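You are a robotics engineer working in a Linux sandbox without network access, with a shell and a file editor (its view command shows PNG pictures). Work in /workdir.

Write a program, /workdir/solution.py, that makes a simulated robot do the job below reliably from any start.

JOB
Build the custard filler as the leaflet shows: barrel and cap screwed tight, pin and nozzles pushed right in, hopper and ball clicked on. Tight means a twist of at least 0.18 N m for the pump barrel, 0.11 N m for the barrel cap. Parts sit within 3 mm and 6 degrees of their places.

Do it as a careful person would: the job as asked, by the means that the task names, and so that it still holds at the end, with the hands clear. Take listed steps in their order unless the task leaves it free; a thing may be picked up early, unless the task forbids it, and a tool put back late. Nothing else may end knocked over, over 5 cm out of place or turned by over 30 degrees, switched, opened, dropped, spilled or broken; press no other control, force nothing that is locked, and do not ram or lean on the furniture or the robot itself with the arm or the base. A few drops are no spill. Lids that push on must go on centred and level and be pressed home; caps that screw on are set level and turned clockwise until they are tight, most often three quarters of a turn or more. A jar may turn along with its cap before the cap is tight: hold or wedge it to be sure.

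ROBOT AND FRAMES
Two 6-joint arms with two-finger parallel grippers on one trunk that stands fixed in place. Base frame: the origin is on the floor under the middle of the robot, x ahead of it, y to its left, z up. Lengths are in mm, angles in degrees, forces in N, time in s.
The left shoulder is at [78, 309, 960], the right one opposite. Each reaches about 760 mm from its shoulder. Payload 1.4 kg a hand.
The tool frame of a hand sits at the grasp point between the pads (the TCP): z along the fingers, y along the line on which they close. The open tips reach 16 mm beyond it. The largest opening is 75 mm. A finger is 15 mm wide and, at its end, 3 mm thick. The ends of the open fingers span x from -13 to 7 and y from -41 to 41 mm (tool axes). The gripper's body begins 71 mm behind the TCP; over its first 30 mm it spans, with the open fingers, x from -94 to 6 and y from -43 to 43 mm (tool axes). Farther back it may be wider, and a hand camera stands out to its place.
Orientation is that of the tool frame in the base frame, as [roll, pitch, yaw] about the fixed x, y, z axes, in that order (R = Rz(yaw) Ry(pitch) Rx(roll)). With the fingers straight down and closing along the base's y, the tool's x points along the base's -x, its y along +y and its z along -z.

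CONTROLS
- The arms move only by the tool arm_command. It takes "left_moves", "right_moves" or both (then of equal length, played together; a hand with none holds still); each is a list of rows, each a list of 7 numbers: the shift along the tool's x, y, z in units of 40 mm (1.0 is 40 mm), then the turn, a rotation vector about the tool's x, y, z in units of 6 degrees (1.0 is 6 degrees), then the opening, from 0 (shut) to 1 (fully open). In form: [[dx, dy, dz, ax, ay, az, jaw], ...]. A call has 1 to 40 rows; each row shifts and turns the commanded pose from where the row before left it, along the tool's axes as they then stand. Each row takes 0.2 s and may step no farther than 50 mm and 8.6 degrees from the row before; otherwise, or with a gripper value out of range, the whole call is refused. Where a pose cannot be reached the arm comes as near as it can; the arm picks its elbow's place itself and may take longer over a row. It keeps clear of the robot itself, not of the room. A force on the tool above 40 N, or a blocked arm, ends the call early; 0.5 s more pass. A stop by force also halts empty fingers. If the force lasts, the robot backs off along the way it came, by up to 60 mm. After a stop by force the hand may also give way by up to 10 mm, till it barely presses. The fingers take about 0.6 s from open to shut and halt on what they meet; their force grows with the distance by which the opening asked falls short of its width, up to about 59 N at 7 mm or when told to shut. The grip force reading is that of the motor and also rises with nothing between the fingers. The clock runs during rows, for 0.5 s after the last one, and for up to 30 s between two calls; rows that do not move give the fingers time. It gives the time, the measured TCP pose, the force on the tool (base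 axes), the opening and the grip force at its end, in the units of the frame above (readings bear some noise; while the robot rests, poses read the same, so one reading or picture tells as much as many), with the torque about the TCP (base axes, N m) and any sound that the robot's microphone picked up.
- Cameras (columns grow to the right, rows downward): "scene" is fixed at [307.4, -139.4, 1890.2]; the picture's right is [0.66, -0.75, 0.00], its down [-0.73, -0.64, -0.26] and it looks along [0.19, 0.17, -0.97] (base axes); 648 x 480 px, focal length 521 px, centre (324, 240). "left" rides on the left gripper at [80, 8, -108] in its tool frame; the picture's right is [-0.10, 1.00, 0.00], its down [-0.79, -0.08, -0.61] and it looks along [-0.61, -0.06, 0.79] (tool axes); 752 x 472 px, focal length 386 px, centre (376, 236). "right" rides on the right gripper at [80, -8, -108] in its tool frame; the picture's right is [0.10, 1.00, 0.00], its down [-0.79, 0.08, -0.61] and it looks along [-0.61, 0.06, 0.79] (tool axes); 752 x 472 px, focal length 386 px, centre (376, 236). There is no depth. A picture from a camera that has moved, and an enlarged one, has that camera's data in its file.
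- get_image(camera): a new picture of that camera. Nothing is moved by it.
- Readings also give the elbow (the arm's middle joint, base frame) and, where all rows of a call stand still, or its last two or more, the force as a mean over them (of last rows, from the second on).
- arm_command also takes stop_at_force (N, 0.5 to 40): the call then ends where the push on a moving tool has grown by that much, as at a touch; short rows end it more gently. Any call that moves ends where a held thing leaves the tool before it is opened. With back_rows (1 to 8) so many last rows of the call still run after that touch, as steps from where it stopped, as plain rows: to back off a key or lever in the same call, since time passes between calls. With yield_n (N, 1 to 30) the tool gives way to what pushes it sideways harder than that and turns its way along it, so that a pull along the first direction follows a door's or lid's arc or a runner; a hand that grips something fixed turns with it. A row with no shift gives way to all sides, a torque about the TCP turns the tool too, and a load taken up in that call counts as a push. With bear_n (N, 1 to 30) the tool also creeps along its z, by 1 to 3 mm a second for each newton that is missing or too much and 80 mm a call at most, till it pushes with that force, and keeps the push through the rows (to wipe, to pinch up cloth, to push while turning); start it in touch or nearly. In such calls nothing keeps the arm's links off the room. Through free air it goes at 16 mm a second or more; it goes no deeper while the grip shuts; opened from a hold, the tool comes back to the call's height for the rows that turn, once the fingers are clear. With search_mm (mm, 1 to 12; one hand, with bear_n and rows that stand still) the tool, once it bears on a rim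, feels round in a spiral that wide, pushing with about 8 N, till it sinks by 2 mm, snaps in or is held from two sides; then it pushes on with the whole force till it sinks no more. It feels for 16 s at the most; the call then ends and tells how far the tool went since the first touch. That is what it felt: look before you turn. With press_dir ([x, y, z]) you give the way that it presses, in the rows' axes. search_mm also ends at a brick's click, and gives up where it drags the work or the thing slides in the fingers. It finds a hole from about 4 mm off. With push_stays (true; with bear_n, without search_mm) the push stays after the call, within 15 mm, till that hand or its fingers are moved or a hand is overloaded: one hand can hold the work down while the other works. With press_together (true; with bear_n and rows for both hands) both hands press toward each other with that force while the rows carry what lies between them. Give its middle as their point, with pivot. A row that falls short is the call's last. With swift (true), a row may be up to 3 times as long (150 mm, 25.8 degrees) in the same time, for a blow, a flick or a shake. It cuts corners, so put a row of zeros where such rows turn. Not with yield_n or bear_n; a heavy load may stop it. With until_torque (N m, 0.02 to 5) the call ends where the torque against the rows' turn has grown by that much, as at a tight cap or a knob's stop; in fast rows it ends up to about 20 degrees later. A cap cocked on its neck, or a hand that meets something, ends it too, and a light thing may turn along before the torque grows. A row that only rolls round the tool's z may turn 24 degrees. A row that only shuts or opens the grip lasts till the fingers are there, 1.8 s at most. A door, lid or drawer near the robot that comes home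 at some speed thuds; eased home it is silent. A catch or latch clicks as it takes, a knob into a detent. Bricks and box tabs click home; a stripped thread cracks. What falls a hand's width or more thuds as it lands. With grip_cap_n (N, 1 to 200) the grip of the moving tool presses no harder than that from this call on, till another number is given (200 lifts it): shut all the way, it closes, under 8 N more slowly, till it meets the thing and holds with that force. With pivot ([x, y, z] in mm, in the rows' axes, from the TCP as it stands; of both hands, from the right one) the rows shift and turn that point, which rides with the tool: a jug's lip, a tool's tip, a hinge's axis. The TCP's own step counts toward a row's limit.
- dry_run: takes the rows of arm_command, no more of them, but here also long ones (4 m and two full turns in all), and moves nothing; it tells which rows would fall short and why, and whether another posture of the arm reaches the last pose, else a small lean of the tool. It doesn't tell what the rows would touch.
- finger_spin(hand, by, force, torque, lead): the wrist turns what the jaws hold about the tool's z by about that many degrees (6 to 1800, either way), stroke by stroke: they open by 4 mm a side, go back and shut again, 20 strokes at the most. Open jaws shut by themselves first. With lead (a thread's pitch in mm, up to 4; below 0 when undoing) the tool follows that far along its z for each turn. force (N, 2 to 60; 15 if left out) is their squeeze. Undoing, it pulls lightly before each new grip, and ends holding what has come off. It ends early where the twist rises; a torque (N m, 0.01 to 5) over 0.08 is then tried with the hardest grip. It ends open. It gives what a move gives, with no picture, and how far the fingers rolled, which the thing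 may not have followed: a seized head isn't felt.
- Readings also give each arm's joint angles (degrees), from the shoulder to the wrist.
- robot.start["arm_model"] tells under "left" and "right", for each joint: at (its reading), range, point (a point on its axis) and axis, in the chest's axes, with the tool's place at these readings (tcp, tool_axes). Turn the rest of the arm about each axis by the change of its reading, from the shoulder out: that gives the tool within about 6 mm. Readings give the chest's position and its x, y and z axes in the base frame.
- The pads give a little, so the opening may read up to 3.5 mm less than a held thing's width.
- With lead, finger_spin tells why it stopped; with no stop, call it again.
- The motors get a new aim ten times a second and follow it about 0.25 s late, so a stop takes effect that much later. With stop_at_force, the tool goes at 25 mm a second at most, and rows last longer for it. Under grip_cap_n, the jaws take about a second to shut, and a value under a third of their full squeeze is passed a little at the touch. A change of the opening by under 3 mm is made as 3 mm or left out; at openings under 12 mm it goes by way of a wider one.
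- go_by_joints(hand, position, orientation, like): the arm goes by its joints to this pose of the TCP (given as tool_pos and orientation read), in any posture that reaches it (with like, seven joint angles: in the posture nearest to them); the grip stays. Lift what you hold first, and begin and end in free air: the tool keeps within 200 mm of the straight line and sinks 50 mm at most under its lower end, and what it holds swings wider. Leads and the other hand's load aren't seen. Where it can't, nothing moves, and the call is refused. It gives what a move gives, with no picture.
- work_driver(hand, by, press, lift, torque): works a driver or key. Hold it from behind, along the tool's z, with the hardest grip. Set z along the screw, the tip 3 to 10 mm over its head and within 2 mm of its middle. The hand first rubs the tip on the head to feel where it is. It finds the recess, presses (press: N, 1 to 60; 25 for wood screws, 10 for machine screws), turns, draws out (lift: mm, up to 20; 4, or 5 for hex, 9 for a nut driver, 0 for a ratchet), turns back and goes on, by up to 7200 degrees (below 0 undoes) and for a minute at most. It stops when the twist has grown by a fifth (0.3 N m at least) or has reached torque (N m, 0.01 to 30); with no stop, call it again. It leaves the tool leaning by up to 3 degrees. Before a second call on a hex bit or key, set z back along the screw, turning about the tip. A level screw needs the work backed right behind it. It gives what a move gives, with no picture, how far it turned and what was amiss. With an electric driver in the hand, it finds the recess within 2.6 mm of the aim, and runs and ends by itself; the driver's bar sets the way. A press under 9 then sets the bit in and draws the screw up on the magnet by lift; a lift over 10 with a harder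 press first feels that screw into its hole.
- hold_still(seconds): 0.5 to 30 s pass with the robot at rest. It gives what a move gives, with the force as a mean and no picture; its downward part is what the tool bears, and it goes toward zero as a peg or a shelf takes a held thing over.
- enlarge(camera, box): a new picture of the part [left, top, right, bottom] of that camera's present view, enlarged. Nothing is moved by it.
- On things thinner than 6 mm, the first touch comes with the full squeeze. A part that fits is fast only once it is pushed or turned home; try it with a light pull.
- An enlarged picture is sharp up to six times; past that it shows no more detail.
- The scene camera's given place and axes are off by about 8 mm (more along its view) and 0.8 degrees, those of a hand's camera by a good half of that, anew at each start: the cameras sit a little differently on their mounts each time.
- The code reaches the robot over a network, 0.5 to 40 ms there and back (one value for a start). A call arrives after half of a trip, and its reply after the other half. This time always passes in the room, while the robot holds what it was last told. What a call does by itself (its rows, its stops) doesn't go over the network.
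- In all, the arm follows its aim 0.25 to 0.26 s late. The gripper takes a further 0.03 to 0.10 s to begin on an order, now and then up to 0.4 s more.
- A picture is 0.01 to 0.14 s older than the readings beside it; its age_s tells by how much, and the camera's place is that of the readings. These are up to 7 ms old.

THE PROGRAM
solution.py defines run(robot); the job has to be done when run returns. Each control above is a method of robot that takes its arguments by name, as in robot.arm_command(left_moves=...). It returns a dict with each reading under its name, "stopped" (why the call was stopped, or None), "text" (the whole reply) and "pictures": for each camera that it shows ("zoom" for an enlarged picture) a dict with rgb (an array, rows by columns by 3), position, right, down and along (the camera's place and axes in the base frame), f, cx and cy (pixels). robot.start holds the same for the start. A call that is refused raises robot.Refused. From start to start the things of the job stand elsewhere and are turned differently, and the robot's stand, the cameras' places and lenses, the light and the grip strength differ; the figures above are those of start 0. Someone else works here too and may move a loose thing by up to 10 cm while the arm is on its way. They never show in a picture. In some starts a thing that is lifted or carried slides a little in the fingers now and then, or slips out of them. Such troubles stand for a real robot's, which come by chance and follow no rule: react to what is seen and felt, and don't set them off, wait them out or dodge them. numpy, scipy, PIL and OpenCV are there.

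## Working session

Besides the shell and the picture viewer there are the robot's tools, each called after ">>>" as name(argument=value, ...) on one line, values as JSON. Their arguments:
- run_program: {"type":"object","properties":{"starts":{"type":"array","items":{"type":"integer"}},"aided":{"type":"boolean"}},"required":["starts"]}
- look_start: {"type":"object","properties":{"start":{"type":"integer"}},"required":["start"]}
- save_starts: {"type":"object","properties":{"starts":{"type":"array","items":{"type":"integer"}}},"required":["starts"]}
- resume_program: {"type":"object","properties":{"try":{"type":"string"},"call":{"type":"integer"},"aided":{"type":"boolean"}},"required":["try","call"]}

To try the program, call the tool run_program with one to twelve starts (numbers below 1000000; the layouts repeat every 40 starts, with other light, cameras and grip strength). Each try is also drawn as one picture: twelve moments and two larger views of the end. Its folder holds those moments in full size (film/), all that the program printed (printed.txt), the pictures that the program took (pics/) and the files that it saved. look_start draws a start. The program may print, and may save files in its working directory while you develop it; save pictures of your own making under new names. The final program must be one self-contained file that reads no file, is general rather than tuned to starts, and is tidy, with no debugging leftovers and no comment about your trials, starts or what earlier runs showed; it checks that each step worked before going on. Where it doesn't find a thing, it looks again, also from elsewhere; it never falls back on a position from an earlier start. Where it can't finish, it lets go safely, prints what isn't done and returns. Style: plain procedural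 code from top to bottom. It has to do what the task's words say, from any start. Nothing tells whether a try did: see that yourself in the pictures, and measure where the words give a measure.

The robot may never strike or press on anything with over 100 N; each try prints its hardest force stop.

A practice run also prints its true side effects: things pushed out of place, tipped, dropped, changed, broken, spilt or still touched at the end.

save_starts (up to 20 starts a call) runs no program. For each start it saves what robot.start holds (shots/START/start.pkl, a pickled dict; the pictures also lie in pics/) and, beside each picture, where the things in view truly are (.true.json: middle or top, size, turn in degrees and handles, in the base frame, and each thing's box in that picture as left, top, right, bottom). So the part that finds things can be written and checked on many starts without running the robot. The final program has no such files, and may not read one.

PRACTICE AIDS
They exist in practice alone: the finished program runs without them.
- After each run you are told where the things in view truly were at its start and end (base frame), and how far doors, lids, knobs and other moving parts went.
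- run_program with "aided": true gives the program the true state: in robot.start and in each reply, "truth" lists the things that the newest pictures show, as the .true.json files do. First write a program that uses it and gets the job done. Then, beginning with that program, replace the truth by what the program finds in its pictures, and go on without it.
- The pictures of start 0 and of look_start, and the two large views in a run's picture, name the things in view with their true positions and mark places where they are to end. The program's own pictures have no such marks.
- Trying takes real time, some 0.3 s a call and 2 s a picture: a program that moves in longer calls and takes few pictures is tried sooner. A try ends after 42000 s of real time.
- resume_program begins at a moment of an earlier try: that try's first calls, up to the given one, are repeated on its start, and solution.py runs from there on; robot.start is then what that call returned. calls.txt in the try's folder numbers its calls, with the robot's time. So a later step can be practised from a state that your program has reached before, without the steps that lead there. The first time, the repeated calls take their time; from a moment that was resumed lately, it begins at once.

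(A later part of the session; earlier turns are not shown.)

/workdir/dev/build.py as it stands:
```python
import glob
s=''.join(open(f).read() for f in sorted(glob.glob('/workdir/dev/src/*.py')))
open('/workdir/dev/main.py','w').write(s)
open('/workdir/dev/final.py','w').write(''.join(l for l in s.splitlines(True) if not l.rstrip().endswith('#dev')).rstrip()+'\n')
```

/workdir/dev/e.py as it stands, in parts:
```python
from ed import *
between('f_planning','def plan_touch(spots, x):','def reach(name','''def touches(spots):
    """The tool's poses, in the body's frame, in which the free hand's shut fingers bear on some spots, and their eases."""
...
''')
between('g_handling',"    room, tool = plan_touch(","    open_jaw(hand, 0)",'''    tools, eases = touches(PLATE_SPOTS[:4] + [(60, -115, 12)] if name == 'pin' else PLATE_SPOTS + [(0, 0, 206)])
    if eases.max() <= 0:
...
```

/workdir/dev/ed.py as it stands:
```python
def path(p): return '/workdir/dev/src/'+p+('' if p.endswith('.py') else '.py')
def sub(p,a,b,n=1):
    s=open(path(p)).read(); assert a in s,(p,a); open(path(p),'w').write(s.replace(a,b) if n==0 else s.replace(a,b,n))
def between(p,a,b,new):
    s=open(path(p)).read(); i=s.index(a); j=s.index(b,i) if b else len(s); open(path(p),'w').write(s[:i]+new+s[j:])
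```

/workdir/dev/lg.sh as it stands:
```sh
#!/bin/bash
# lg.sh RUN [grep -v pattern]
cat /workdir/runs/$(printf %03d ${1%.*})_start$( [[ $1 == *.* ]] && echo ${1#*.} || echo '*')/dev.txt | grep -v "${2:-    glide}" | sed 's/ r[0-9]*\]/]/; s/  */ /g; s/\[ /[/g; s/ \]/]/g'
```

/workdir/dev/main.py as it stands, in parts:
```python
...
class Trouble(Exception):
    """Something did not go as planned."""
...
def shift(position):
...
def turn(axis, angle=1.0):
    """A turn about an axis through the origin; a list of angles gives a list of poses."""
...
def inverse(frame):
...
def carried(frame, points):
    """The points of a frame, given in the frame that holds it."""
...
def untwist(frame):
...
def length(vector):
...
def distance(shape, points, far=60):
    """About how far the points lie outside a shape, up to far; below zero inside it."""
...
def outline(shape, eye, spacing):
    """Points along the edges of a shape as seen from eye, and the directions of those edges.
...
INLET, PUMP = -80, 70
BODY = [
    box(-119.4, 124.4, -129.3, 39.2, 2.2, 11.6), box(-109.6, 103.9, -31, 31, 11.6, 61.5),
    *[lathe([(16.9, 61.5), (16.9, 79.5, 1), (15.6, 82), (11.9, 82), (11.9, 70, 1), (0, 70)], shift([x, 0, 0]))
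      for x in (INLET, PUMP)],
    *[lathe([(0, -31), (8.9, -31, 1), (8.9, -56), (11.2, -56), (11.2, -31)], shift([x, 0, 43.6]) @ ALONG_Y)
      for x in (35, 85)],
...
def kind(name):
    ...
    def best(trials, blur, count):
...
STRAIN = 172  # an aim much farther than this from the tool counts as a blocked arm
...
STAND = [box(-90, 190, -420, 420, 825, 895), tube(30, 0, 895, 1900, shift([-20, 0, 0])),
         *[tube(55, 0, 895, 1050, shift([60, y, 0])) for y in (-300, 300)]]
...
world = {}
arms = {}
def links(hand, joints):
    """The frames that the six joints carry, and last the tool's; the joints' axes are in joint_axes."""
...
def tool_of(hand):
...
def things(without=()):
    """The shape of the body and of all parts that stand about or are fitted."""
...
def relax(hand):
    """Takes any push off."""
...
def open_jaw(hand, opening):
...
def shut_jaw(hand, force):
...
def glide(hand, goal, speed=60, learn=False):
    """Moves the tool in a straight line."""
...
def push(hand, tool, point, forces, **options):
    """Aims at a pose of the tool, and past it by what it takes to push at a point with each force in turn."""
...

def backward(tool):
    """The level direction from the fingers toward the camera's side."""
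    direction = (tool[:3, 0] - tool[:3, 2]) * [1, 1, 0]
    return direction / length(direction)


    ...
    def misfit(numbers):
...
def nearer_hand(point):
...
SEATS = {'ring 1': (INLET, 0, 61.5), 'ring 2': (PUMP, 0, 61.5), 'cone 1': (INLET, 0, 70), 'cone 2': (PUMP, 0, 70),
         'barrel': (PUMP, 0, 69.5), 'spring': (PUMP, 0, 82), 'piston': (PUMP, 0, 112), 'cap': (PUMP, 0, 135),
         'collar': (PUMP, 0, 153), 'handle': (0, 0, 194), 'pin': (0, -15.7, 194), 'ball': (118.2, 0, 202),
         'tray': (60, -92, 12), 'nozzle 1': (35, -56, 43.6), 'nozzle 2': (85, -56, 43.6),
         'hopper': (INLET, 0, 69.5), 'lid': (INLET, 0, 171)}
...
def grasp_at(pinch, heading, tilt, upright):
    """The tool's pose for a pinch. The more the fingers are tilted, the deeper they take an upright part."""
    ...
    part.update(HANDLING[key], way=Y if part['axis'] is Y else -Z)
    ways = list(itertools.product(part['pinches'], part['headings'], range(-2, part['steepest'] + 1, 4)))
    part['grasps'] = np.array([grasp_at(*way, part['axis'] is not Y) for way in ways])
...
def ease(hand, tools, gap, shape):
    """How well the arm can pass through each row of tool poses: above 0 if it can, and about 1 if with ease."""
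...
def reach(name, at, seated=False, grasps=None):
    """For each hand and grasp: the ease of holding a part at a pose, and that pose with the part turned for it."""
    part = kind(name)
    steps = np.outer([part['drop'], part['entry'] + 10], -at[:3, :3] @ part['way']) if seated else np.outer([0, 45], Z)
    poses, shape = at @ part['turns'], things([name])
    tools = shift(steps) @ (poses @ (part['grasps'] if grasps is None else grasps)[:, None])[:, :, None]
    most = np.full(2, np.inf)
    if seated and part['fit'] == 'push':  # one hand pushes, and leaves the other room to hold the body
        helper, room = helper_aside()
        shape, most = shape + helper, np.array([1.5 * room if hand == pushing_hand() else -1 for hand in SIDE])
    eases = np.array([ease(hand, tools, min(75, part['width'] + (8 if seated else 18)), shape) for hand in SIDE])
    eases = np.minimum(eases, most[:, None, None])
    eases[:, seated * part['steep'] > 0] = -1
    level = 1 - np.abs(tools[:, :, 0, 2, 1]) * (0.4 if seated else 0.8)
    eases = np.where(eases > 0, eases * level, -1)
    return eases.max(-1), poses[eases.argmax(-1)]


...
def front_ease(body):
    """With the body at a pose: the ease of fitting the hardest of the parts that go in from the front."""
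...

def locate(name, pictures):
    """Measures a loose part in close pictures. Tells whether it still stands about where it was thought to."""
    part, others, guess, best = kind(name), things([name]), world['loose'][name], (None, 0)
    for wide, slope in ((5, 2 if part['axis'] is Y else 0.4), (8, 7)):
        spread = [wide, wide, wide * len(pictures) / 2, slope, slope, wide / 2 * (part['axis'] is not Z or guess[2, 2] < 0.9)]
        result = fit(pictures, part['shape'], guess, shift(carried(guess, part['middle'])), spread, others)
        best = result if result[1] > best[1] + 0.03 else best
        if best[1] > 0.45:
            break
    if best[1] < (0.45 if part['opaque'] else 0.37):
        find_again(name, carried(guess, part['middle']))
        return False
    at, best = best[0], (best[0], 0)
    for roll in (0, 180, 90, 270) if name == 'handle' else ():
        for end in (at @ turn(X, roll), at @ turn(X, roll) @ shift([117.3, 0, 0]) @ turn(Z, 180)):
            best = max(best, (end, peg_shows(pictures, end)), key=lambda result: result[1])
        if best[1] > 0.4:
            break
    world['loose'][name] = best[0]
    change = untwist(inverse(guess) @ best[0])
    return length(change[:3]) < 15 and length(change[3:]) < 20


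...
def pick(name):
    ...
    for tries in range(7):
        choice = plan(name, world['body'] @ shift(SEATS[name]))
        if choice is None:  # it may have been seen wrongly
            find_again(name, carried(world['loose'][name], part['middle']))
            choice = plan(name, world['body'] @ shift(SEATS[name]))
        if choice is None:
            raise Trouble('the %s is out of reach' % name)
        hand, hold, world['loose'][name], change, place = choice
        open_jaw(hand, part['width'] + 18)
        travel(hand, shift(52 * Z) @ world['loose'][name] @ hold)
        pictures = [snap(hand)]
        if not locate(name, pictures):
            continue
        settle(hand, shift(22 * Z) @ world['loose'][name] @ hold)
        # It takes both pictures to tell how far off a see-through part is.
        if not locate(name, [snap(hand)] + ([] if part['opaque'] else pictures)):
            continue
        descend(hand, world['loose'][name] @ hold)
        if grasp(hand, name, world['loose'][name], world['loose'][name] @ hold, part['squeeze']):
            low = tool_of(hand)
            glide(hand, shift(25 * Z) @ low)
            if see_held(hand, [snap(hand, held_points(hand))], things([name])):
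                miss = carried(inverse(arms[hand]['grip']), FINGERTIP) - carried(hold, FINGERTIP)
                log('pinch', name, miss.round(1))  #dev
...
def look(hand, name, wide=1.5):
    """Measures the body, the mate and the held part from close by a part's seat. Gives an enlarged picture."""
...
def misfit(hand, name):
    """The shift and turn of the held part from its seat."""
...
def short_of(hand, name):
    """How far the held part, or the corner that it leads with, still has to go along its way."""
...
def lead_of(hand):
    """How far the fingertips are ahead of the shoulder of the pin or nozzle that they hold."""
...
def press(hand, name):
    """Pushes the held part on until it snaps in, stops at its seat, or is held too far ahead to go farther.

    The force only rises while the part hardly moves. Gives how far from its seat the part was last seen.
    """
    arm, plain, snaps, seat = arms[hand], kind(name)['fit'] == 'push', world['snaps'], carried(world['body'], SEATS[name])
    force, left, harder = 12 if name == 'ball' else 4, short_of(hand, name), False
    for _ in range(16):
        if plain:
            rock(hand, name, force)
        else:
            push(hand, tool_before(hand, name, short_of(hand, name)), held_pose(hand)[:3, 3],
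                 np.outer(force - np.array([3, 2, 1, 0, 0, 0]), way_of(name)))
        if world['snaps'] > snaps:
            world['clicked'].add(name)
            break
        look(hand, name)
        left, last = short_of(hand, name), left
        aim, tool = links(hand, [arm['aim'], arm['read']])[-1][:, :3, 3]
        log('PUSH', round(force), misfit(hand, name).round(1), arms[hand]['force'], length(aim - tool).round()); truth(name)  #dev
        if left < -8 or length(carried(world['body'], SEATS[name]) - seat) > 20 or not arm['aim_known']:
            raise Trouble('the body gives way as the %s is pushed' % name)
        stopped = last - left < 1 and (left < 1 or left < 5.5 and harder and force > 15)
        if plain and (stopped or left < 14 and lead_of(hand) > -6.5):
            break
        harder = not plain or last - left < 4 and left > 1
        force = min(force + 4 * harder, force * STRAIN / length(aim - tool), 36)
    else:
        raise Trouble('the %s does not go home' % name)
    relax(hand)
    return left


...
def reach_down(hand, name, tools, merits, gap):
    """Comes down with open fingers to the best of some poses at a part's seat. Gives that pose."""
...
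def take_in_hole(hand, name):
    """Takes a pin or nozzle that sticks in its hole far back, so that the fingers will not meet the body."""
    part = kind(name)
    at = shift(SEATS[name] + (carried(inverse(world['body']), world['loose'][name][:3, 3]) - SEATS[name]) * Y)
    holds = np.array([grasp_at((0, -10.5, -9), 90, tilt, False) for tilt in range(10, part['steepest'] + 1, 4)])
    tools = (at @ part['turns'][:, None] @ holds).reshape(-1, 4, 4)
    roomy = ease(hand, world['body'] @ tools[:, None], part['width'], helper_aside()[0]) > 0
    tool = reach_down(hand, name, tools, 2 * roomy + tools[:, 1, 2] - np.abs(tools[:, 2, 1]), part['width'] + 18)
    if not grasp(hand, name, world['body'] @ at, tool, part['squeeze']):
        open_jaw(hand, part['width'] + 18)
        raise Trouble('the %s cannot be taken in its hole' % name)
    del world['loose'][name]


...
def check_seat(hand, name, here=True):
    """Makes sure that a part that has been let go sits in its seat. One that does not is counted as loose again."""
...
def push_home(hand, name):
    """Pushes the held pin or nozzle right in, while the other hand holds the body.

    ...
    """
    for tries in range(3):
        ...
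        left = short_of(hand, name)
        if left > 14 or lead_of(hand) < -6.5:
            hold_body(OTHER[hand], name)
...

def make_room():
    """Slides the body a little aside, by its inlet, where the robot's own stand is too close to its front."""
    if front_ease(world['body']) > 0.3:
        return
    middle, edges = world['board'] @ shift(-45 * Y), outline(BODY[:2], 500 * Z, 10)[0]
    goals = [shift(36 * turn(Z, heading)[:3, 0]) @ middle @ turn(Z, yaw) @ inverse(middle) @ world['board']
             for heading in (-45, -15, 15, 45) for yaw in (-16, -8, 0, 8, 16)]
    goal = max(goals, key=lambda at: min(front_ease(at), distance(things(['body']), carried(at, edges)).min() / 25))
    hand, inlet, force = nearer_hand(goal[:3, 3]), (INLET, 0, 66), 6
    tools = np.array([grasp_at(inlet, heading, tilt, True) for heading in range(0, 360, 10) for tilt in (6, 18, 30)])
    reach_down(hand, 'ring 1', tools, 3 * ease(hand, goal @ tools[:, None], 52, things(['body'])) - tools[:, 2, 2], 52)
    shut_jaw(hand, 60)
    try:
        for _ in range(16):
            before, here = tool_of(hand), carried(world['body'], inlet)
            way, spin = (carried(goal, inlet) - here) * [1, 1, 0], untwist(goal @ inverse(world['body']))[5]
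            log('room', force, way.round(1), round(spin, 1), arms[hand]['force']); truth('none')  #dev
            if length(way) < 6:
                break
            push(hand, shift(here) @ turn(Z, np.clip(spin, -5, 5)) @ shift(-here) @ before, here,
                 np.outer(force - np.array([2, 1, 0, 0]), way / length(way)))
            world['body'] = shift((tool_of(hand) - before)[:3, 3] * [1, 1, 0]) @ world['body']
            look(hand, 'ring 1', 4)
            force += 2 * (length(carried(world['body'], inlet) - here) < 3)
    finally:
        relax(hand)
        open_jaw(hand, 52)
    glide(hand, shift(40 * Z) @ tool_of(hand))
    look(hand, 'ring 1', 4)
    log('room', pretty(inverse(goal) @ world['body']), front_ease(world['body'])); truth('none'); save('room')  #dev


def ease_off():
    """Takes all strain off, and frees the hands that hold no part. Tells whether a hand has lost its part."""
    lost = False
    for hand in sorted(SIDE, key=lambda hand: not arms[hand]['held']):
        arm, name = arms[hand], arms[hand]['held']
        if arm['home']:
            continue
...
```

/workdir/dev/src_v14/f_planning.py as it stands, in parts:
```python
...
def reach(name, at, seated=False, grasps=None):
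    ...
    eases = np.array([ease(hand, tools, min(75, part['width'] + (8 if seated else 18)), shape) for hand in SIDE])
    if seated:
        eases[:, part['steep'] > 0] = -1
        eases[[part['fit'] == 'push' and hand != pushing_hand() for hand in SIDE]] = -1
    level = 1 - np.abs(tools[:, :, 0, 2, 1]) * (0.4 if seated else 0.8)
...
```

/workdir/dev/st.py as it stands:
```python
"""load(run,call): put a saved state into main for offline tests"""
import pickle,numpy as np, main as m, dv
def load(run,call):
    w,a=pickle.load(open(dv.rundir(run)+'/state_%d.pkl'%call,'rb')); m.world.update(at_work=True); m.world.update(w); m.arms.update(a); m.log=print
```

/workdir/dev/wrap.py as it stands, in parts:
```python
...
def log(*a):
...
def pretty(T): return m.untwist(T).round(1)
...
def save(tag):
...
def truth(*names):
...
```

```bash
cd /workdir/dev; ./lg.sh 69.44 "    glide\|runup\|  fit body" | sed -n '/STATE nozzle 1/,$p' | cut -c1-150 | head -70; ./lg.sh 69.57 "    glide\|runup\|  fit body" | sed -n '/STATE nozzle 1/,$p' | cut -c1-150 | head -20
```

```text
[1168 1517s] STATE nozzle 1
[1168 1517s] grasp nozzle 2 right tilt 2 0.24 False
[1173 1536s] fit nozzle [1173] q 0.44 d [5.6 1.8 2.8 0.2 0.2 -1.2]
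[1173 1536s] fit nozzle [1173] q 0.44 d [5.5 1.7 2.9 -0.1 0.1 -1.2]
[1178 1542s] search ('nozzle 2',) 0.83 [206.4 -78.1 22.6 -0.7 -1.8 0.3]
[1178 1542s] search ('nozzle 2',) 0.00 None
[1178 1542s] fit nozzle [1177] q 0.63 d [-0. 0. 0.6 -0. -0.3 -0.]
[1178 1542s] candidate nozzle 2 0 0.83 [np.float64(0.83)]
[1178 1542s] grasp nozzle 2 right tilt 2 0.27 False
[1182 1555s] fit nozzle [1182] q 0.42 d [4.8 0.1 -0.1 -0.1 -0.1 -0.7]
[1182 1555s] fit nozzle [1182] q 0.42 d [5.1 0.1 -0.4 -0.2 -0.2 -0.9]
[1187 1561s] search ('nozzle 2',) 0.81 [206.4 -78.1 22.8 -0.8 -1.8 0.3]
[1187 1561s] search ('nozzle 2',) 0.00 None
[1187 1561s] fit nozzle [1186] q 0.63 d [-0. 0. 0.6 -0. -0.3 -0.]
[1187 1561s] candidate nozzle 2 0 0.81 [np.float64(0.81)]
[1187 1561s] grasp nozzle 2 right tilt 2 0.28 False
[1191 1575s] fit nozzle [1191] q 0.42 d [3.6 -0. 1. -0.5 -0.4 -1.]
[1191 1575s] fit nozzle [1191] q 0.42 d [3.8 -0.1 0.9 -0.9 -0.7 -1.4]
[1196 1581s] search ('nozzle 2',) 0.82 [2.064e+02 -7.820e+01 2.290e+01 -8.000e-01 -1.800e+00 2.000e-01]
[1196 1581s] search ('nozzle 2',) 0.00 None
[1196 1581s] fit nozzle [1195] q 0.63 d [-0. 0. 0.6 0.1 -0.3 0.]
[1196 1581s] candidate nozzle 2 0 0.82 [np.float64(0.83)]
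[1196 1581s] grasp nozzle 2 right tilt 2 0.28 False
[1200 1594s] fit nozzle [1200] q 0.44 d [4.4 0.1 0.4 -0.4 -0.4 -0.8]
[1200 1594s] fit nozzle [1200] q 0.44 d [4.8 0. 0.1 -0.8 -0.7 -1.3]
[1205 1600s] search ('nozzle 2',) 0.79 [2.061e+02 -7.820e+01 2.320e+01 -7.000e-01 -1.800e+00 2.000e-01]
[1205 1600s] search ('nozzle 2',) 0.00 None
[1205 1600s] fit nozzle [1204] q 0.61 d [-0. 0. 0.6 -0. -0.2 0.]
[1205 1600s] candidate nozzle 2 0 0.79 [np.float64(0.79)]
[1205 1600s] grasp nozzle 2 right tilt 2 0.29 False
[1209 1614s] fit nozzle [1209] q 0.41 d [3.9 0. 0.1 -0.4 -0.3 -0.7]
[1209 1614s] fit nozzle [1209] q 0.42 d [4.3 0. -0.2 -0.6 -0.6 -1.]
[1214 1620s] search ('nozzle 2',) 0.82 [206.4 -77.9 22.9 -0.6 -1.8 0.3]
[1214 1620s] search ('nozzle 2',) 0.00 None
[1214 1620s] fit nozzle [1213] q 0.62 d [-0. 0. 0.6 0.1 -0.3 0.]
[1214 1620s] candidate nozzle 2 0 0.82 [np.float64(0.83)]
[1214 1620s] grasp nozzle 2 right tilt 2 0.28 False
[1218 1633s] fit nozzle [1218] q 0.42 d [3.3 0.5 0.9 -0.3 -0.3 -1.1]
[1218 1633s] fit nozzle [1218] q 0.42 d [3.4 0.4 0.9 -0.7 -0.6 -1.6]
[1223 1640s] search ('nozzle 2',) 0.81 [206.2 -77.9 22.8 -0.5 -1.8 0.3]
[1223 1640s] search ('nozzle 2',) 0.00 None
[1223 1640s] fit nozzle [1222] q 0.62 d [-0. 0. 0.6 0. -0.2 -0.]
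[1223 1640s] candidate nozzle 2 0 0.81 [np.float64(0.81)]
[1223 1640s] grasp nozzle 2 right tilt 2 0.28 False
[1227 1653s] fit nozzle [1227] q 0.42 d [3.4 0.3 0.7 -0.2 -0.2 -1.]
[1227 1653s] fit nozzle [1227] q 0.41 d [3.4 0.2 0.7 -0.5 -0.4 -1.4]
[1232 1659s] search ('nozzle 2',) 0.81 [206.1 -78.1 22.9 -0.8 -1.8 0.3]
[1232 1659s] search ('nozzle 2',) 0.00 None
[1232 1659s] fit nozzle [1231] q 0.62 d [-0. 0. 0.6 0. -0.2 0.]
[1232 1659s] candidate nozzle 2 0 0.81 [np.float64(0.81)]
[1232 1659s] TROUBLE the nozzle 2 cannot be taken up 
[1232 1659s] STATE trouble
[1235 1663s] grasp nozzle 2 right tilt 2 0.28 False
[1239 1675s] fit nozzle [1239] q 0.43 d [4. 0.1 0.1 -0.2 -0.2 -0.8]
[1239 1675s] fit nozzle [1239] q 0.42 d [4.2 0.1 -0. -0.6 -0.5 -1.3]
[1244 1681s] search ('nozzle 2',) 0.80 [206.3 -78. 22.5 -0.7 -1.8 0.3]
[1244 1681s] search ('nozzle 2',) 0.00 None
[1244 1681s] fit nozzle [1243] q 0.61 d [-0. 0. 0.6 0. -0.3 0.]
[1244 1681s] candidate nozzle 2 0 0.8 [np.float64(0.8)]
[1244 1681s] grasp nozzle 2 right tilt 2 0.27 False
[1248 1695s] fit nozzle [1248] q 0.43 d [4.4 0.3 0.4 -0.2 -0.2 -0.9]
[1248 1695s] fit nozzle [1248] q 0.43 d [4.6 0.2 0.2 -0.4 -0.4 -1.1]
[1253 1701s] search ('nozzle 2',) 0.81 [206.2 -78. 22.7 -0.7 -1.8 0.3]
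[1253 1701s] search ('nozzle 2',) 0.00 None
[1253 1701s] fit nozzle [1252] q 0.62 d [0. 0. 0.6 0. -0.3 0.]
[1253 1701s] candidate nozzle 2 0 0.81 [np.float64(0.81)]
[1253 1701s] grasp nozzle 2 right tilt 2 0.28 False
[1257 1714s] fit nozzle [1257] q 0.43 d [3.8 0.2 0.4 -0.1 -0.1 -0.8]
[1257 1714s] fit nozzle [1257] q 0.43 d [3.9 0.2 0.3 -0.5 -0.4 -1.1]
[1262 1720s] search ('nozzle 2',) 0.80 [206.2 -77.9 22.9 -0.6 -1.8 0.3]
[1225 1555s] STATE nozzle 1
[1229 1569s] Traceback (most recent call last):
 File "/workdir/dev/wrap.py", line 68, in guarded
 try: f()
 ~^^
 File "solution.py", line 8, in job
 g=m.get_ready; m.get_ready=lambda:(g(),save('ready')); m.run(m.controls)
 ~~~~~^^^^^^^^^^^^
 File "/workdir/dev/main.py", line 2141, in run
 build()
 ~~~~~^^
 File "/workdir/dev/main.py", line 2105, in build
 put_in(name)
 ~~~~~~^^^^^^
 File "/workdir/dev/main.py", line 1932, in put_in
 hand, part = bring(name), kind(name)
 ~~~~~^^^^^^
 File "/workdir/dev/main.py", line 1901, in bring
 hand, place = pick(name)
 ~~~~^^^^^^
```

```bash
cd /workdir/dev; python3 show.py 69.44 2 1 1173 1177 1182r 904r; ./lg.sh 69.44 "    glide\|runup\|  fit " | sed -n '/STATE entered pin/,/STATE pin/p' | cut -c1-150 | grep -v "TRUTH\|rock"
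```

```text
[845 1066s] STATE entered pin
[846 1068s] RESYNC [0. -0. 0. 0. -0. 0.]
[850 1080s] holding 10.267979459866428 [5.6 0.1 4.4 -0. -0.5 0.2] [1.2 -1.3 16.4]
[854 1086s] look pin [0.5 -37.8 -0.1 -0.2 -0.1 -0.2] verr [-0. -0.9 -0.1]
[854 1086s] PUSH 4 [0.5 -37.8 -0.1 -0.2 -0.1 -0.2] [-4.12 2.39 -0.5] 25.0
[858 1092s] look pin [0.6 -38.2 0.2 -0.1 -0.2 0.2] verr [0.7 -0.6 0.2]
[858 1092s] PUSH 8 [0.6 -38.2 0.2 -0.1 -0.2 0.2] [-5.62 5.85 0.35] 47.0
[862 1098s] look pin [0.3 -37.2 0.2 0.2 -0.3 0.2] verr [0.5 -1. 0.2]
[862 1098s] PUSH 12 [0.3 -37.2 0.2 0.2 -0.3 0.2] [-8.96 8.69 -1.36] 69.0
[866 1104s] look pin [-0.5 -23.9 -0.8 2.2 -0.1 -0.3] verr [-0.4 0.9 -0.3]
[866 1104s] PUSH 16 [-0.5 -23.9 -0.8 2.2 -0.1 -0.3] [-8.69 9.23 -1.92] 83.0
[870 1110s] look pin [-0.2 -15.1 -1. 1.9 -0.5 0.1] verr [0.1 0.5 -0.6]
[870 1110s] PUSH 16 [-0.2 -15.1 -1. 1.9 -0.5 0.1] [-10.34 11.24 -2.39] 86.0
[874 1116s] look pin [0.1 -15.2 -0.5 0.7 -1. 0.8] verr [0.2 0.3 -0.3]
[874 1116s] PUSH 16 [0.1 -15.2 -0.5 0.7 -1. 0.8] [-9.36 13.99 -0.5] 95.0
[878 1122s] look pin [-0. -14.9 -0.9 1.9 -0.6 0.6] verr [0.3 -0.8 0.5]
[878 1122s] PUSH 20 [-0. -14.9 -0.9 1.9 -0.6 0.6] [-10.87 15.78 -0.15] 115.0
[882 1128s] look pin [-1.1 -5.5 -0.1 2.8 0. -1.4] verr [-0.8 0.1 4.5]
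[882 1128s] PUSH 24 [-1.1 -5.5 -0.1 2.8 0. -1.4] [-12.84 14.51 -3.18] 125.0
[894 1148s] look pin 
[900 1153s] look pin 
[902 1156s] pick miss [-0.3 0.7 -0.5 -0.2 0.2 0.2]
[904 1158s] gap 0.0 for 17.5 [0.2 -0. -0.7 -0. 0.3 0.1]
[906 1159s] TROUBLE the pin cannot be taken in its hole 
[906 1159s] STATE trouble
[914 1166s] look pin 
[920 1171s] look pin 
[922 1174s] pick miss [1. -0.5 0.7 -0.1 0.1 -0.]
[924 1175s] gap 16.7 for 17.5 [0.9 -0.6 0.5 -0.1 0.1 -0.]
[924 1175s] STATE entered pin
[928 1190s] holding 9.87604400141752 [5.4 -0.9 5.6 -0.2 -0.6 0.3] [-2.7 2.2 17.5]
[932 1196s] look pin [-0.2 -14. 0. -1.1 -0. 0.] verr [0.1 1.5 -0.2]
[932 1196s] PUSH 4 [-0.2 -14. 0. -1.1 -0. 0.] [-3.82 3.14 -0.8] 22.0
[936 1202s] look pin [-0. -14. -0.1 -0.8 -0.3 0.3] verr [0.2 1.6 -0.3]
[936 1202s] PUSH 8 [-0. -14. -0.1 -0.8 -0.3 0.3] [-3.7 7. 1.27] 42.0
[940 1208s] look pin [-0.1 -13.8 -0. -0.7 -0.3 0.4] verr [-0.5 1. -0.2]
[940 1208s] PUSH 12 [-0.1 -13.8 -0. -0.7 -0.3 0.4] [-6.57 8.61 0.63] 62.0
[944 1214s] look pin [-0.5 -7.1 -0.1 0.2 0. -0.5] verr [-0.7 1.3 -0.]
[944 1214s] PUSH 16 [-0.5 -7.1 -0.1 0.2 0. -0.5] [-7.3 9.72 -1.82] 77.0
[948 1220s] look pin [-0.3 -0.3 -0.2 0.7 0.1 -0.6] verr [0. 2.5 -0.1]
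[948 1220s] PUSH 16 [-0.3 -0.3 -0.2 0.7 0.1 -0.6] [-8.48 10.49 -3.23] 78.0
[952 1226s] look pin [-0.1 0.7 -0.3 0.5 -0.4 0.1] verr [0.3 2.1 -0.2]
[952 1226s] PUSH 16 [-0.1 0.7 -0.3 0.5 -0.4 0.1] [-10.56 12.57 -2.15] 83.0
[956 1232s] look pin [-0. 0.8 -0.2 0.3 -0.7 0.4] verr [-0.4 1.4 -0.1]
[956 1232s] PUSH 16 [-0. 0.8 -0.2 0.3 -0.7 0.4] [-12.13 12.31 -3.1] 85.0
[966 1249s] look pin 
[966 1249s] SEATED pin 0.59 [0.4 0.8 -0.8 0.1 -0. -1.] verr [0.4 1.4 -0.8]
[966 1249s] STATE pinTraceback (most recent call last):
  File "/workdir/dev/show.py", line 10, in <module>
    n=int(a.rstrip('r')); im=cv2.imread(files[n]); last={}
                                        ~~~~~^^^
KeyError: 904
```

View /workdir/view/m.png

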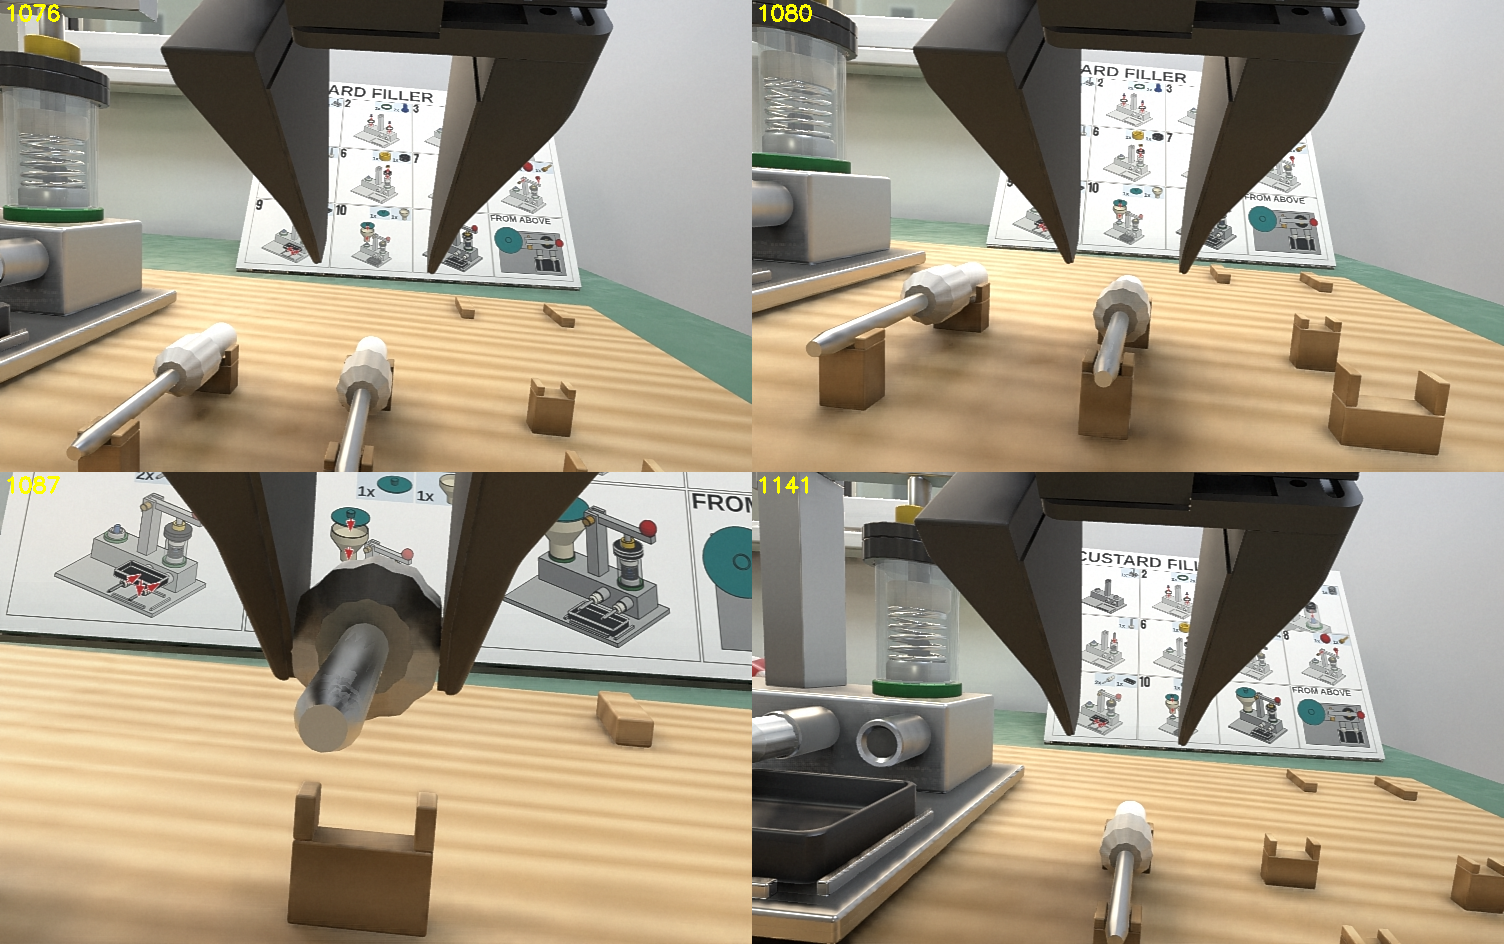

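```bash
cd /workdir/dev; python3 show.py 69.44 2 1 1173 1177 && echo ok
```

```text
ok
```

View /workdir/view/m.png

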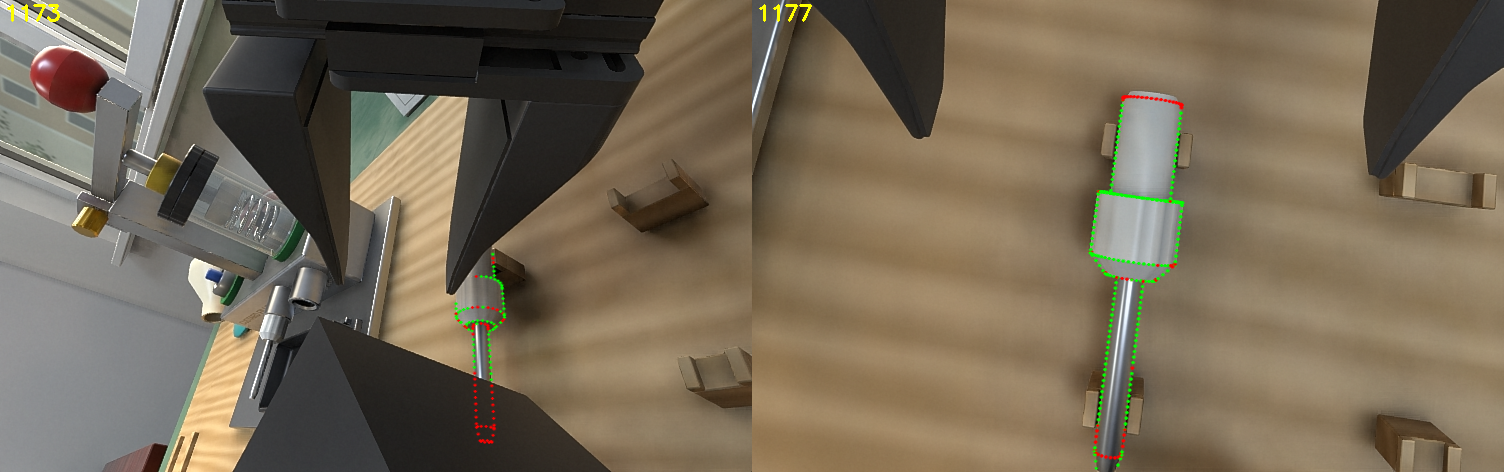

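```bash
cd /workdir/dev; cat > e1.py <<'E'
from ed import *
sub('f_planning',"    eases[:, seated * part['steep'] > 0] = -1\n","    if seated:\n        eases[:, part['steep'] > 0] = -1\n")
sub('f_planning',"range(-2, part['steepest'] + 1, 4)))","range(-22 if part['axis'] is Y else -2, part['steepest'] + 1, 4)))")
sub('g_handling','def locate(name, pictures):','def locate(name, pictures, lenience):')
sub('g_handling',"kind(name), things([name]), world['loose'][name], (None, 0)","kind(name), things([name]) + STAND, world['loose'][name], (None, 0)")
sub('g_handling',"    if best[1] < (0.45 if part['opaque'] else 0.37):\n","    if best[1] < (0.45 if part['opaque'] else 0.37) - lenience:\n")
sub('g_handling',"if not locate(name, pictures):","if not locate(name, pictures, 0.015 * tries):")
sub('g_handling',"([] if part['opaque'] else pictures)):","([] if part['opaque'] else pictures), 0.015 * tries):")
sub('g_handling',"if plain and (stopped or left < 14 and lead_of(hand) > -6.5):","if plain and (stopped or left < 0.45 * part['entry'] and lead_of(hand) > -6.5):")
sub('g_handling',"""    arm, plain, snaps, seat = arms[hand], kind(name)['fit'] == 'push', world['snaps'], carried(world['body'], SEATS[name])
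    force, left, harder = 12 if name == 'ball' else 4, short_of(hand, name), False
""","""    arm, part, snaps, seat = arms[hand], kind(name), world['snaps'], carried(world['body'], SEATS[name])
    force, left, harder, plain = 12 if name == 'ball' else 4, short_of(hand, name), False, part['fit'] == 'push'
""")
sub('g_handling',"if left > 14 or lead_of(hand) < -6.5:","if left > 0.45 * kind(name)['entry'] or lead_of(hand) < -6.5:")
sub('g_handling',"""        open_jaw(hand, part['width'] + 18)
        raise Trouble('the %s cannot be taken in its hole' % name)
    del world['loose'][name]
""","""        open_jaw(hand, part['width'] + 18)
        glide(hand, shift(30 * Z) @ tool)
        world['fitted'][name] = at
        check_seat(hand, name)
        raise Trouble('the %s cannot be taken in its hole' % name)
""")
sub('g_handling',"""    tool = reach_down(hand, name, tools, 2 * roomy + tools[:, 1, 2] - np.abs(tools[:, 2, 1]), part['width'] + 18)
""","""    tool = reach_down(hand, name, tools, 2 * roomy + tools[:, 1, 2] - np.abs(tools[:, 2, 1]), part['width'] + 18)
    del world['loose'][name]
""")
between('h_job','def make_room(','def ease_off(','''def make_room():
    """Slides the body a little aside where the robot's own stand is too close to its front.

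    The hand draws it by its inlet, and takes some of its weight off the board.
    """
    if front_ease(world['body']) > 0.3:
        return
    middle, inlet, edges = -45 * Y, (INLET, 0, 66), outline(BODY[:2], 500 * Z, 10)[0]
    goals = [shift(36 * turn(Z, heading)[:3, 0]) @ world['board'] @ shift(middle) @ turn(Z, yaw) @ shift(-middle)
             for heading in (-45, -15, 15, 45) for yaw in (-10, -5, 0, 5, 10)]
    goal = max(goals, key=lambda at: min(front_ease(at), distance(things(['body']), carried(at, edges)).min() / 25))
    hand, force = nearer_hand(goal[:3, 3]), 8
    tools = np.array([grasp_at(inlet, heading, tilt, True) for heading in range(0, 360, 10) for tilt in (6, 18, 30)])
    reach_down(hand, 'ring 1', tools, 3 * ease(hand, goal @ tools[:, None], 52, things(['body'])) - tools[:, 2, 2], 52)
    shut_jaw(hand, 60)
    try:
        for _ in range(20):
            before, here = tool_of(hand), carried(world['body'], inlet)
            way, spin = carried(goal - world['body'], middle) * [1, 1, 0], untwist(goal @ inverse(world['body']))[5]
            log('room', force, way.round(1), round(spin, 1), arms[hand]['force']); truth('none')  #dev
            if length(way) < 3:
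                break
            push(hand, shift(here) @ turn(Z, np.clip(2 * spin, -12, 12)) @ shift(-here) @ before, here,
                 np.outer(force - np.array([2, 1, 0, 0, 0]), way / length(way)) + min(force, 11) * Z)
            world['body'] = shift((tool_of(hand) - before)[:3, 3] * [1, 1, 0]) @ world['body']
            look(hand, 'ring 1', 4)
            if carried(goal - world['body'], middle) @ way < 0:
                break
            force += 1.5 * (length(carried(world['body'], inlet) - here) < 3) if arms[hand]['aim_known'] else -1
    finally:
        relax(hand)
        open_jaw(hand, 52)
    glide(hand, shift(40 * Z) @ tool_of(hand))
    look(hand, 'ring 1', 4)
    log('room', pretty(inverse(goal) @ world['body']), front_ease(world['body'])); truth('none'); save('room')  #dev


''')
E
python3 e1.py && python3 build.py && python3 t34.py 410 -358 -135 | tail -22; python3 t34.py 425 -362 -137 | tail -22
```

```text
front -1.0 right
[[ 0.03  0.08 -1.   -1.    0.22]
 [ 0.33  0.6   0.05 -1.    0.11]
 [ 0.83  0.6   0.05 -1.    0.08]
 [ 0.94  0.09 -1.   -1.   -1.  ]] 29.337300062179565
barrel right tilt 54 
   strokes right 12
cap right tilt 34 
   strokes right 19
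pin right tilt 35 
   push joints [  7.   9. 100.  61. 114.  66.] [ 0.    0.44 -0.9 ] touch 0.42 [-105. -115.   12.] [ 0.12  0.7  -0.71] [ 47.  65.  59.  14.  73. -17.]
  grasp nozzle 1 right tilt 18 0.91 False
nozzle 1 right tilt 18 [  99. -641.  762.]
  grasp nozzle 1 right tilt 46 2.47 True
nozzle 1 right tilt 46 
   push joints [ 22.   7. 151.  -1. 134.  80.] [-0.18  0.72 -0.67] touch 0.88 [-105. -115.   12.] [ 0.    0.71 -0.71] [49. 64. 62. 10. 81. -9.]
  grasp nozzle 2 right tilt 22 0.8 False
nozzle 2 right tilt 33 [ 155. -556.  762.]
  grasp nozzle 2 right tilt 46 2.34 True
nozzle 2 right tilt 46 
   push joints [ 22.  10. 144.  23. 136.  80.] [ 0.06  0.72 -0.69] touch 0.87 [-105. -115.   12.] [ 0.    0.71 -0.71] [49. 64. 62. 10. 81. -9.]
front -1.0 right
[[-1.   -1.    0.42  0.13  0.17]
 [-1.    0.37  0.89  0.47  0.44]
 [ 0.31  0.86  0.95  0.52  0.44]
 [ 0.78  0.7   0.5   0.17  0.17]] 28.10953688621521
barrel right tilt 54 
   strokes right 18
cap right tilt 38 
   strokes right 18
pin right tilt 37 
   push joints [  1.  12.  95.  57. 106.  45.] [ 0.    0.37 -0.93] touch 0.53 [-105. -115.   12.] [ 0.12  0.7  -0.71] [50. 64. 61. 10. 85. -5.]
  grasp nozzle 1 right tilt 18 0.9 False
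nozzle 1 right tilt 19 [ 104. -634.  762.]
  grasp nozzle 1 right tilt 46 2.45 True
nozzle 1 right tilt 46 
   push joints [ 11.   9. 150. -11. 126.  50.] [-0.06  0.72 -0.69] touch 0.76 [-105. -115.   12.] [ 0.24  0.66 -0.71] [ 49.  66.  58.  13.  77. -13.]
  grasp nozzle 2 right tilt 22 0.81 False
nozzle 2 right tilt 33 [ 295. -428.  762.]
  grasp nozzle 2 right tilt 46 2.15 True
nozzle 2 right tilt 46 
   push joints [ 10.   8. 149.  -0. 132.  44.] [ 0.12  0.72 -0.68] touch 0.84 [-105. -115.   12.] [ 0.12  0.7  -0.71] [50. 64. 61. 10. 85. -5.]
```

```bash
cd /workdir/dev; python3 go.py 69.57 76 "make_room(); stand_back()"
```

```text
(no output)
```

>>> resume_program(try="069_start57", call=76, aided=true)

```text
start 57: the program ran to its end; ended at 238 s after 94 calls; force stops 0; side effects: none; picture: runs/070_start57/film.png
truly, at the start (base frame, mm): filler body middle [376.0, -328.0, 855.0], turned -135.0 degrees; valve cone middle [490.0, -92.0, 764.0], turned -135.0 degrees; seal ring middle [603.0, 21.0, 763.0], turned -135.0 degrees; valve cone middle [448.0, -135.0, 764.0], turned -135.0 degrees; seal ring middle [543.0, -39.0, 763.0], turned -135.0 degrees; return spring middle [275.0, -499.0, 767.0], turned -135.0 degrees; piston middle [532.0, -177.0, 788.0], turned -135.0 degrees; dose collar middle [226.0, -549.0, 759.0], turned -135.0 degrees; pump handle middle [208.0, -687.0, 776.0], turned -135.0 degrees; pivot pin middle [97.0, -541.0, 772.0], turned -135.0 degrees; drip catcher middle [315.0, -581.0, 761.0], turned -135.0 degrees; filling nozzle middle [197.0, -436.0, 772.0], turned -135.0 degrees; filling nozzle middle [148.0, -486.0, 772.0], turned -135.0 degrees; hopper top middle [625.0, -240.0, 767.0], turned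 -135.0 degrees; pump barrel middle [659.0, -49.0, 789.0], turned -135.0 degrees; barrel cap middle [596.0, -113.0, 761.0], turned -135.0 degrees
truly, at the end (base frame, mm): filler body middle [402.0, -334.0, 855.0], turned -145.0 degrees; valve cone middle [491.0, -92.0, 764.0], turned -135.0 degrees; seal ring middle [604.0, 21.0, 763.0], turned -135.0 degrees; valve cone middle [448.0, -135.0, 764.0], turned -135.0 degrees; seal ring middle [544.0, -39.0, 763.0], turned -135.0 degrees; return spring middle [276.0, -499.0, 767.0], turned -135.0 degrees; piston middle [533.0, -177.0, 788.0], turned -135.0 degrees; dose collar middle [227.0, -549.0, 759.0], turned -135.0 degrees; pump handle middle [209.0, -687.0, 776.0], turned -135.0 degrees; pivot pin middle [98.0, -541.0, 772.0], turned -135.0 degrees; drip catcher middle [315.0, -581.0, 761.0], turned -135.0 degrees; filling nozzle middle [198.0, -436.0, 772.0], turned -135.0 degrees; filling nozzle middle [149.0, -486.0, 772.0], turned -135.0 degrees; hopper top middle [626.0, -240.0, 767.0], turned -135.0 degrees; pump barrel middle [660.0, -49.0, 789.0], turned -135.0 degrees; barrel cap middle [597.0, -113.0, 761.0], turned -135.0 degrees
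```

```bash
cd /workdir/dev; ./lg.sh 70 | grep -A1 "room\|STOP\|Trace" | grep -v "^--\|fit" | cut -c1-120
```

```text
[92 166s] room 8 [36.1 -6.2 -0.] -10.0 [-1.52 -0.2 -0.07]
[92 166s] TRUTH body [376.0, -328.0, 855.0] -135.0 0 []
[96 168s] room 8.0 [32.3 -6.8 -0.] -9.7 [-11.78 -0.53 -8.08]
[96 168s] TRUTH body [376.0, -328.0, 855.0] -135.0 0 []
[100 172s] room 9.5 [31.1 -6.8 -0.] -9.0 [-12.83 -0.3 -10.05]
[100 172s] TRUTH body [377.0, -328.0, 855.0] -136.0 0 []
[104 175s] room 9.5 [28.6 -6.5 -0.] -7.9 [-11.25 0.36 -10.23]
[104 175s] TRUTH body [379.0, -328.0, 855.0] -137.0 0 []
[108 178s] room 11.0 [27.9 -6.3 -0.] -7.5 [-10.86 0.65 -9.52]
[108 178s] TRUTH body [380.0, -328.0, 855.0] -137.0 0 []
[112 181s] room 11.0 [23.7 -6.1 -0.] -5.6 [-11.6 -0.02 -13.19]
[112 181s] TRUTH body [384.0, -329.0, 855.0] -139.0 0 []
[116 184s] room 12.5 [22.3 -6.1 -0.] -5.1 [-13.82 -0.42 -12.24]
[116 184s] TRUTH body [385.0, -330.0, 855.0] -139.0 0 []
[120 187s] room 12.5 [20.2 -4.6 -0.] -4.2 [-16.79 -0.83 -11.89]
[120 187s] TRUTH body [386.0, -330.0, 855.0] -140.0 0 []
[124 190s] room 14.0 [19.2 -4.2 -0.] -3.8 [-12.22 -0.5 -10.05]
[124 190s] TRUTH body [387.0, -331.0, 855.0] -141.0 0 []
[128 194s] room 14.0 [17.1 -3.2 -0.] -3.0 [-16.47 -0.49 -12.16]
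[128 194s] TRUTH body [388.0, -331.0, 855.0] -141.0 0 []
[132 197s] room 14.0 [14.7 -2.8 -0.] -2.1 [-17.03 -0.79 -12.11]
[132 197s] TRUTH body [391.0, -332.0, 855.0] -142.0 0 []
[136 200s] room 14.0 [12.6 -2. -0.] -1.4 [-15.05 0.2 -12.55]
[136 200s] TRUTH body [393.0, -332.0, 855.0] -143.0 0 []
[140 203s] room 15.5 [11.7 -2.2 -0.] -1.3 [-15.51 0.21 -11.94]
[140 203s] TRUTH body [393.0, -332.0, 855.0] -143.0 0 []
[144 206s] room 17.0 [9.9 -1.4 -0.] -0.9 [-16.32 1.11 -11.44]
[144 206s] TRUTH body [395.0, -333.0, 855.0] -144.0 0 []
[148 209s] room 18.5 [8.3 -0.9 -0.] -0.8 [-18.1 0.74 -11.87]
[148 209s] TRUTH body [396.0, -333.0, 855.0] -144.0 0 []
[149 212s] STOPPED stopped in row 5 (right hand): the arm was blocked; the commanded pose is now the measured one
[152 213s] room 17.5 [9.5 -2.6 -0.] 0.2 [1.03 -0.42 -0.45]
[152 213s] TRUTH body [401.0, -334.0, 855.0] -145.0 0 []
[153 216s] STOPPED stopped in row 9 (right hand): the arm was blocked; the commanded pose is now the measured one
[156 217s] room 16.5 [9.2 -1.7 -0.] 0.4 [1.2 -0.16 -0.94]
[156 217s] TRUTH body [401.0, -334.0, 855.0] -145.0 0 []
[160 221s] room 15.5 [1.9 -0.9 -0.] 0.4 [-14.82 1.83 -11.42]
[160 221s] TRUTH body [402.0, -334.0, 855.0] -145.0 0 []
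[166 227s] room [7.3 -6. 4.7 -0. -0.5 -0.6] 0.20318522042338297
[166 227s] TRUTH body [402.0, -334.0, 855.0] -145.0 0 []
[166 227s] STATE room
```

```bash
cd /workdir/dev; cat > e1.py <<'E'
from ed import *
sub('d_arm',"def backward(tool):",'''def raised(hand, force, more):
    """A push's present force, raised by more as far as that can be done before the arm counts as blocked."""
    aim, tool = links(hand, [arms[hand]['aim'], arms[hand]['read']])[-1][:, :3, 3]
    return min(force + more, force * STRAIN / length(aim - tool), 36) if arms[hand]['aim_known'] else force - 1


def backward(tool):''')
sub('g_handling',"""        aim, tool = links(hand, [arm['aim'], arm['read']])[-1][:, :3, 3]
        log('PUSH', round(force), misfit(hand, name).round(1), arms[hand]['force'], length(aim - tool).round()); truth(name)  #dev
""","""        log('PUSH', round(force), misfit(hand, name).round(1), arms[hand]['force'], round(raised(hand, force, 99))); truth(name)  #dev
""")
sub('g_handling',"force = min(force + 4 * harder, force * STRAIN / length(aim - tool), 36)","force = raised(hand, force, 4 * harder)")
sub('h_job',"    hand, force = nearer_hand(goal[:3, 3]), 8\n","""    goal = shift(0.2 * carried(goal - world['board'], middle)) @ goal  # the arm flexes by that much under the pull
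    hand, force = nearer_hand(goal[:3, 3]), 10
""")
sub('h_job',"for _ in range(20):\n            before","for _ in range(24):\n            before")
sub('h_job',"+ min(force, 11) * Z)","+ min(force + 1, 14) * Z)")
sub('h_job',"force += 1.5 * (length(carried(world['body'], inlet) - here) < 3) if arms[hand]['aim_known'] else -1","force = raised(hand, force, 1.5 * (length(carried(world['body'], inlet) - here) < 3))")
E
python3 e1.py; python3 go.py 69.57 1225 "build(); stand_back()"
```

```text
(no output)
```

>>> resume_program(try="069_start57", call=1225, aided=true)

```text
start 57: the program ran to its end; ended at 1922 s after 40 calls; force stops 0; side effects: none; picture: runs/071_start57/film.png
truly, at the start (base frame, mm): filler body middle [376.0, -328.0, 855.0], turned -135.0 degrees; valve cone middle [490.0, -92.0, 764.0], turned -135.0 degrees; seal ring middle [603.0, 21.0, 763.0], turned -135.0 degrees; valve cone middle [448.0, -135.0, 764.0], turned -135.0 degrees; seal ring middle [543.0, -39.0, 763.0], turned -135.0 degrees; return spring middle [275.0, -499.0, 767.0], turned -135.0 degrees; piston middle [532.0, -177.0, 788.0], turned -135.0 degrees; dose collar middle [226.0, -549.0, 759.0], turned -135.0 degrees; pump handle middle [208.0, -687.0, 776.0], turned -135.0 degrees; pivot pin middle [97.0, -541.0, 772.0], turned -135.0 degrees; drip catcher middle [315.0, -581.0, 761.0], turned -135.0 degrees; filling nozzle middle [197.0, -436.0, 772.0], turned -135.0 degrees; filling nozzle middle [148.0, -486.0, 772.0], turned -135.0 degrees; hopper top middle [625.0, -240.0, 767.0], turned -135.0 degrees; pump barrel middle [659.0, -49.0, 789.0], turned -135.0 degrees; barrel cap middle [596.0, -113.0, 761.0], turned -135.0 degrees
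truly, at the end (base frame, mm): filler body middle [401.0, -323.0, 855.0], turned -139.0 degrees; valve cone middle [379.0, -401.0, 834.0], turned 148.0 degrees; seal ring middle [379.0, -402.0, 818.0], turned -130.0 degrees; valve cone middle [493.0, -303.0, 834.0], turned 125.0 degrees; seal ring middle [493.0, -303.0, 818.0], turned -179.0 degrees; return spring middle [378.0, -400.0, 849.0], turned -92.0 degrees; dose collar middle [379.0, -401.0, 912.0], turned -1.0 degrees; pump handle middle [388.0, -394.0, 953.0], turned -139.0 degrees; pivot pin middle [429.0, -353.0, 945.0], turned -138.0 degrees; drip catcher middle [325.0, -324.0, 776.0], turned -139.0 degrees; filling nozzle middle [200.0, -437.0, 772.0], turned -135.0 degrees; filling nozzle middle [353.0, -318.0, 796.0], turned -139.0 degrees; hopper top middle [627.0, -241.0, 767.0], turned -135.0 degrees; pump barrel middle [379.0, -402.0, 859.0], turned -131.0 degrees; barrel cap middle [379.0, -402.0, 896.0], turned -153.0 degrees; ball grip middle [343.0, -433.0, 968.0], turned -115.0 degrees
~^^
  File "solution.py", line 8, in job
    build(); stand_back()
    ~~~~~^^
  File "/workdir/dev/main.py", line 2132, in build
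    raise Trouble(trouble)
main.Trouble: the nozzle 2 is out of reach
```

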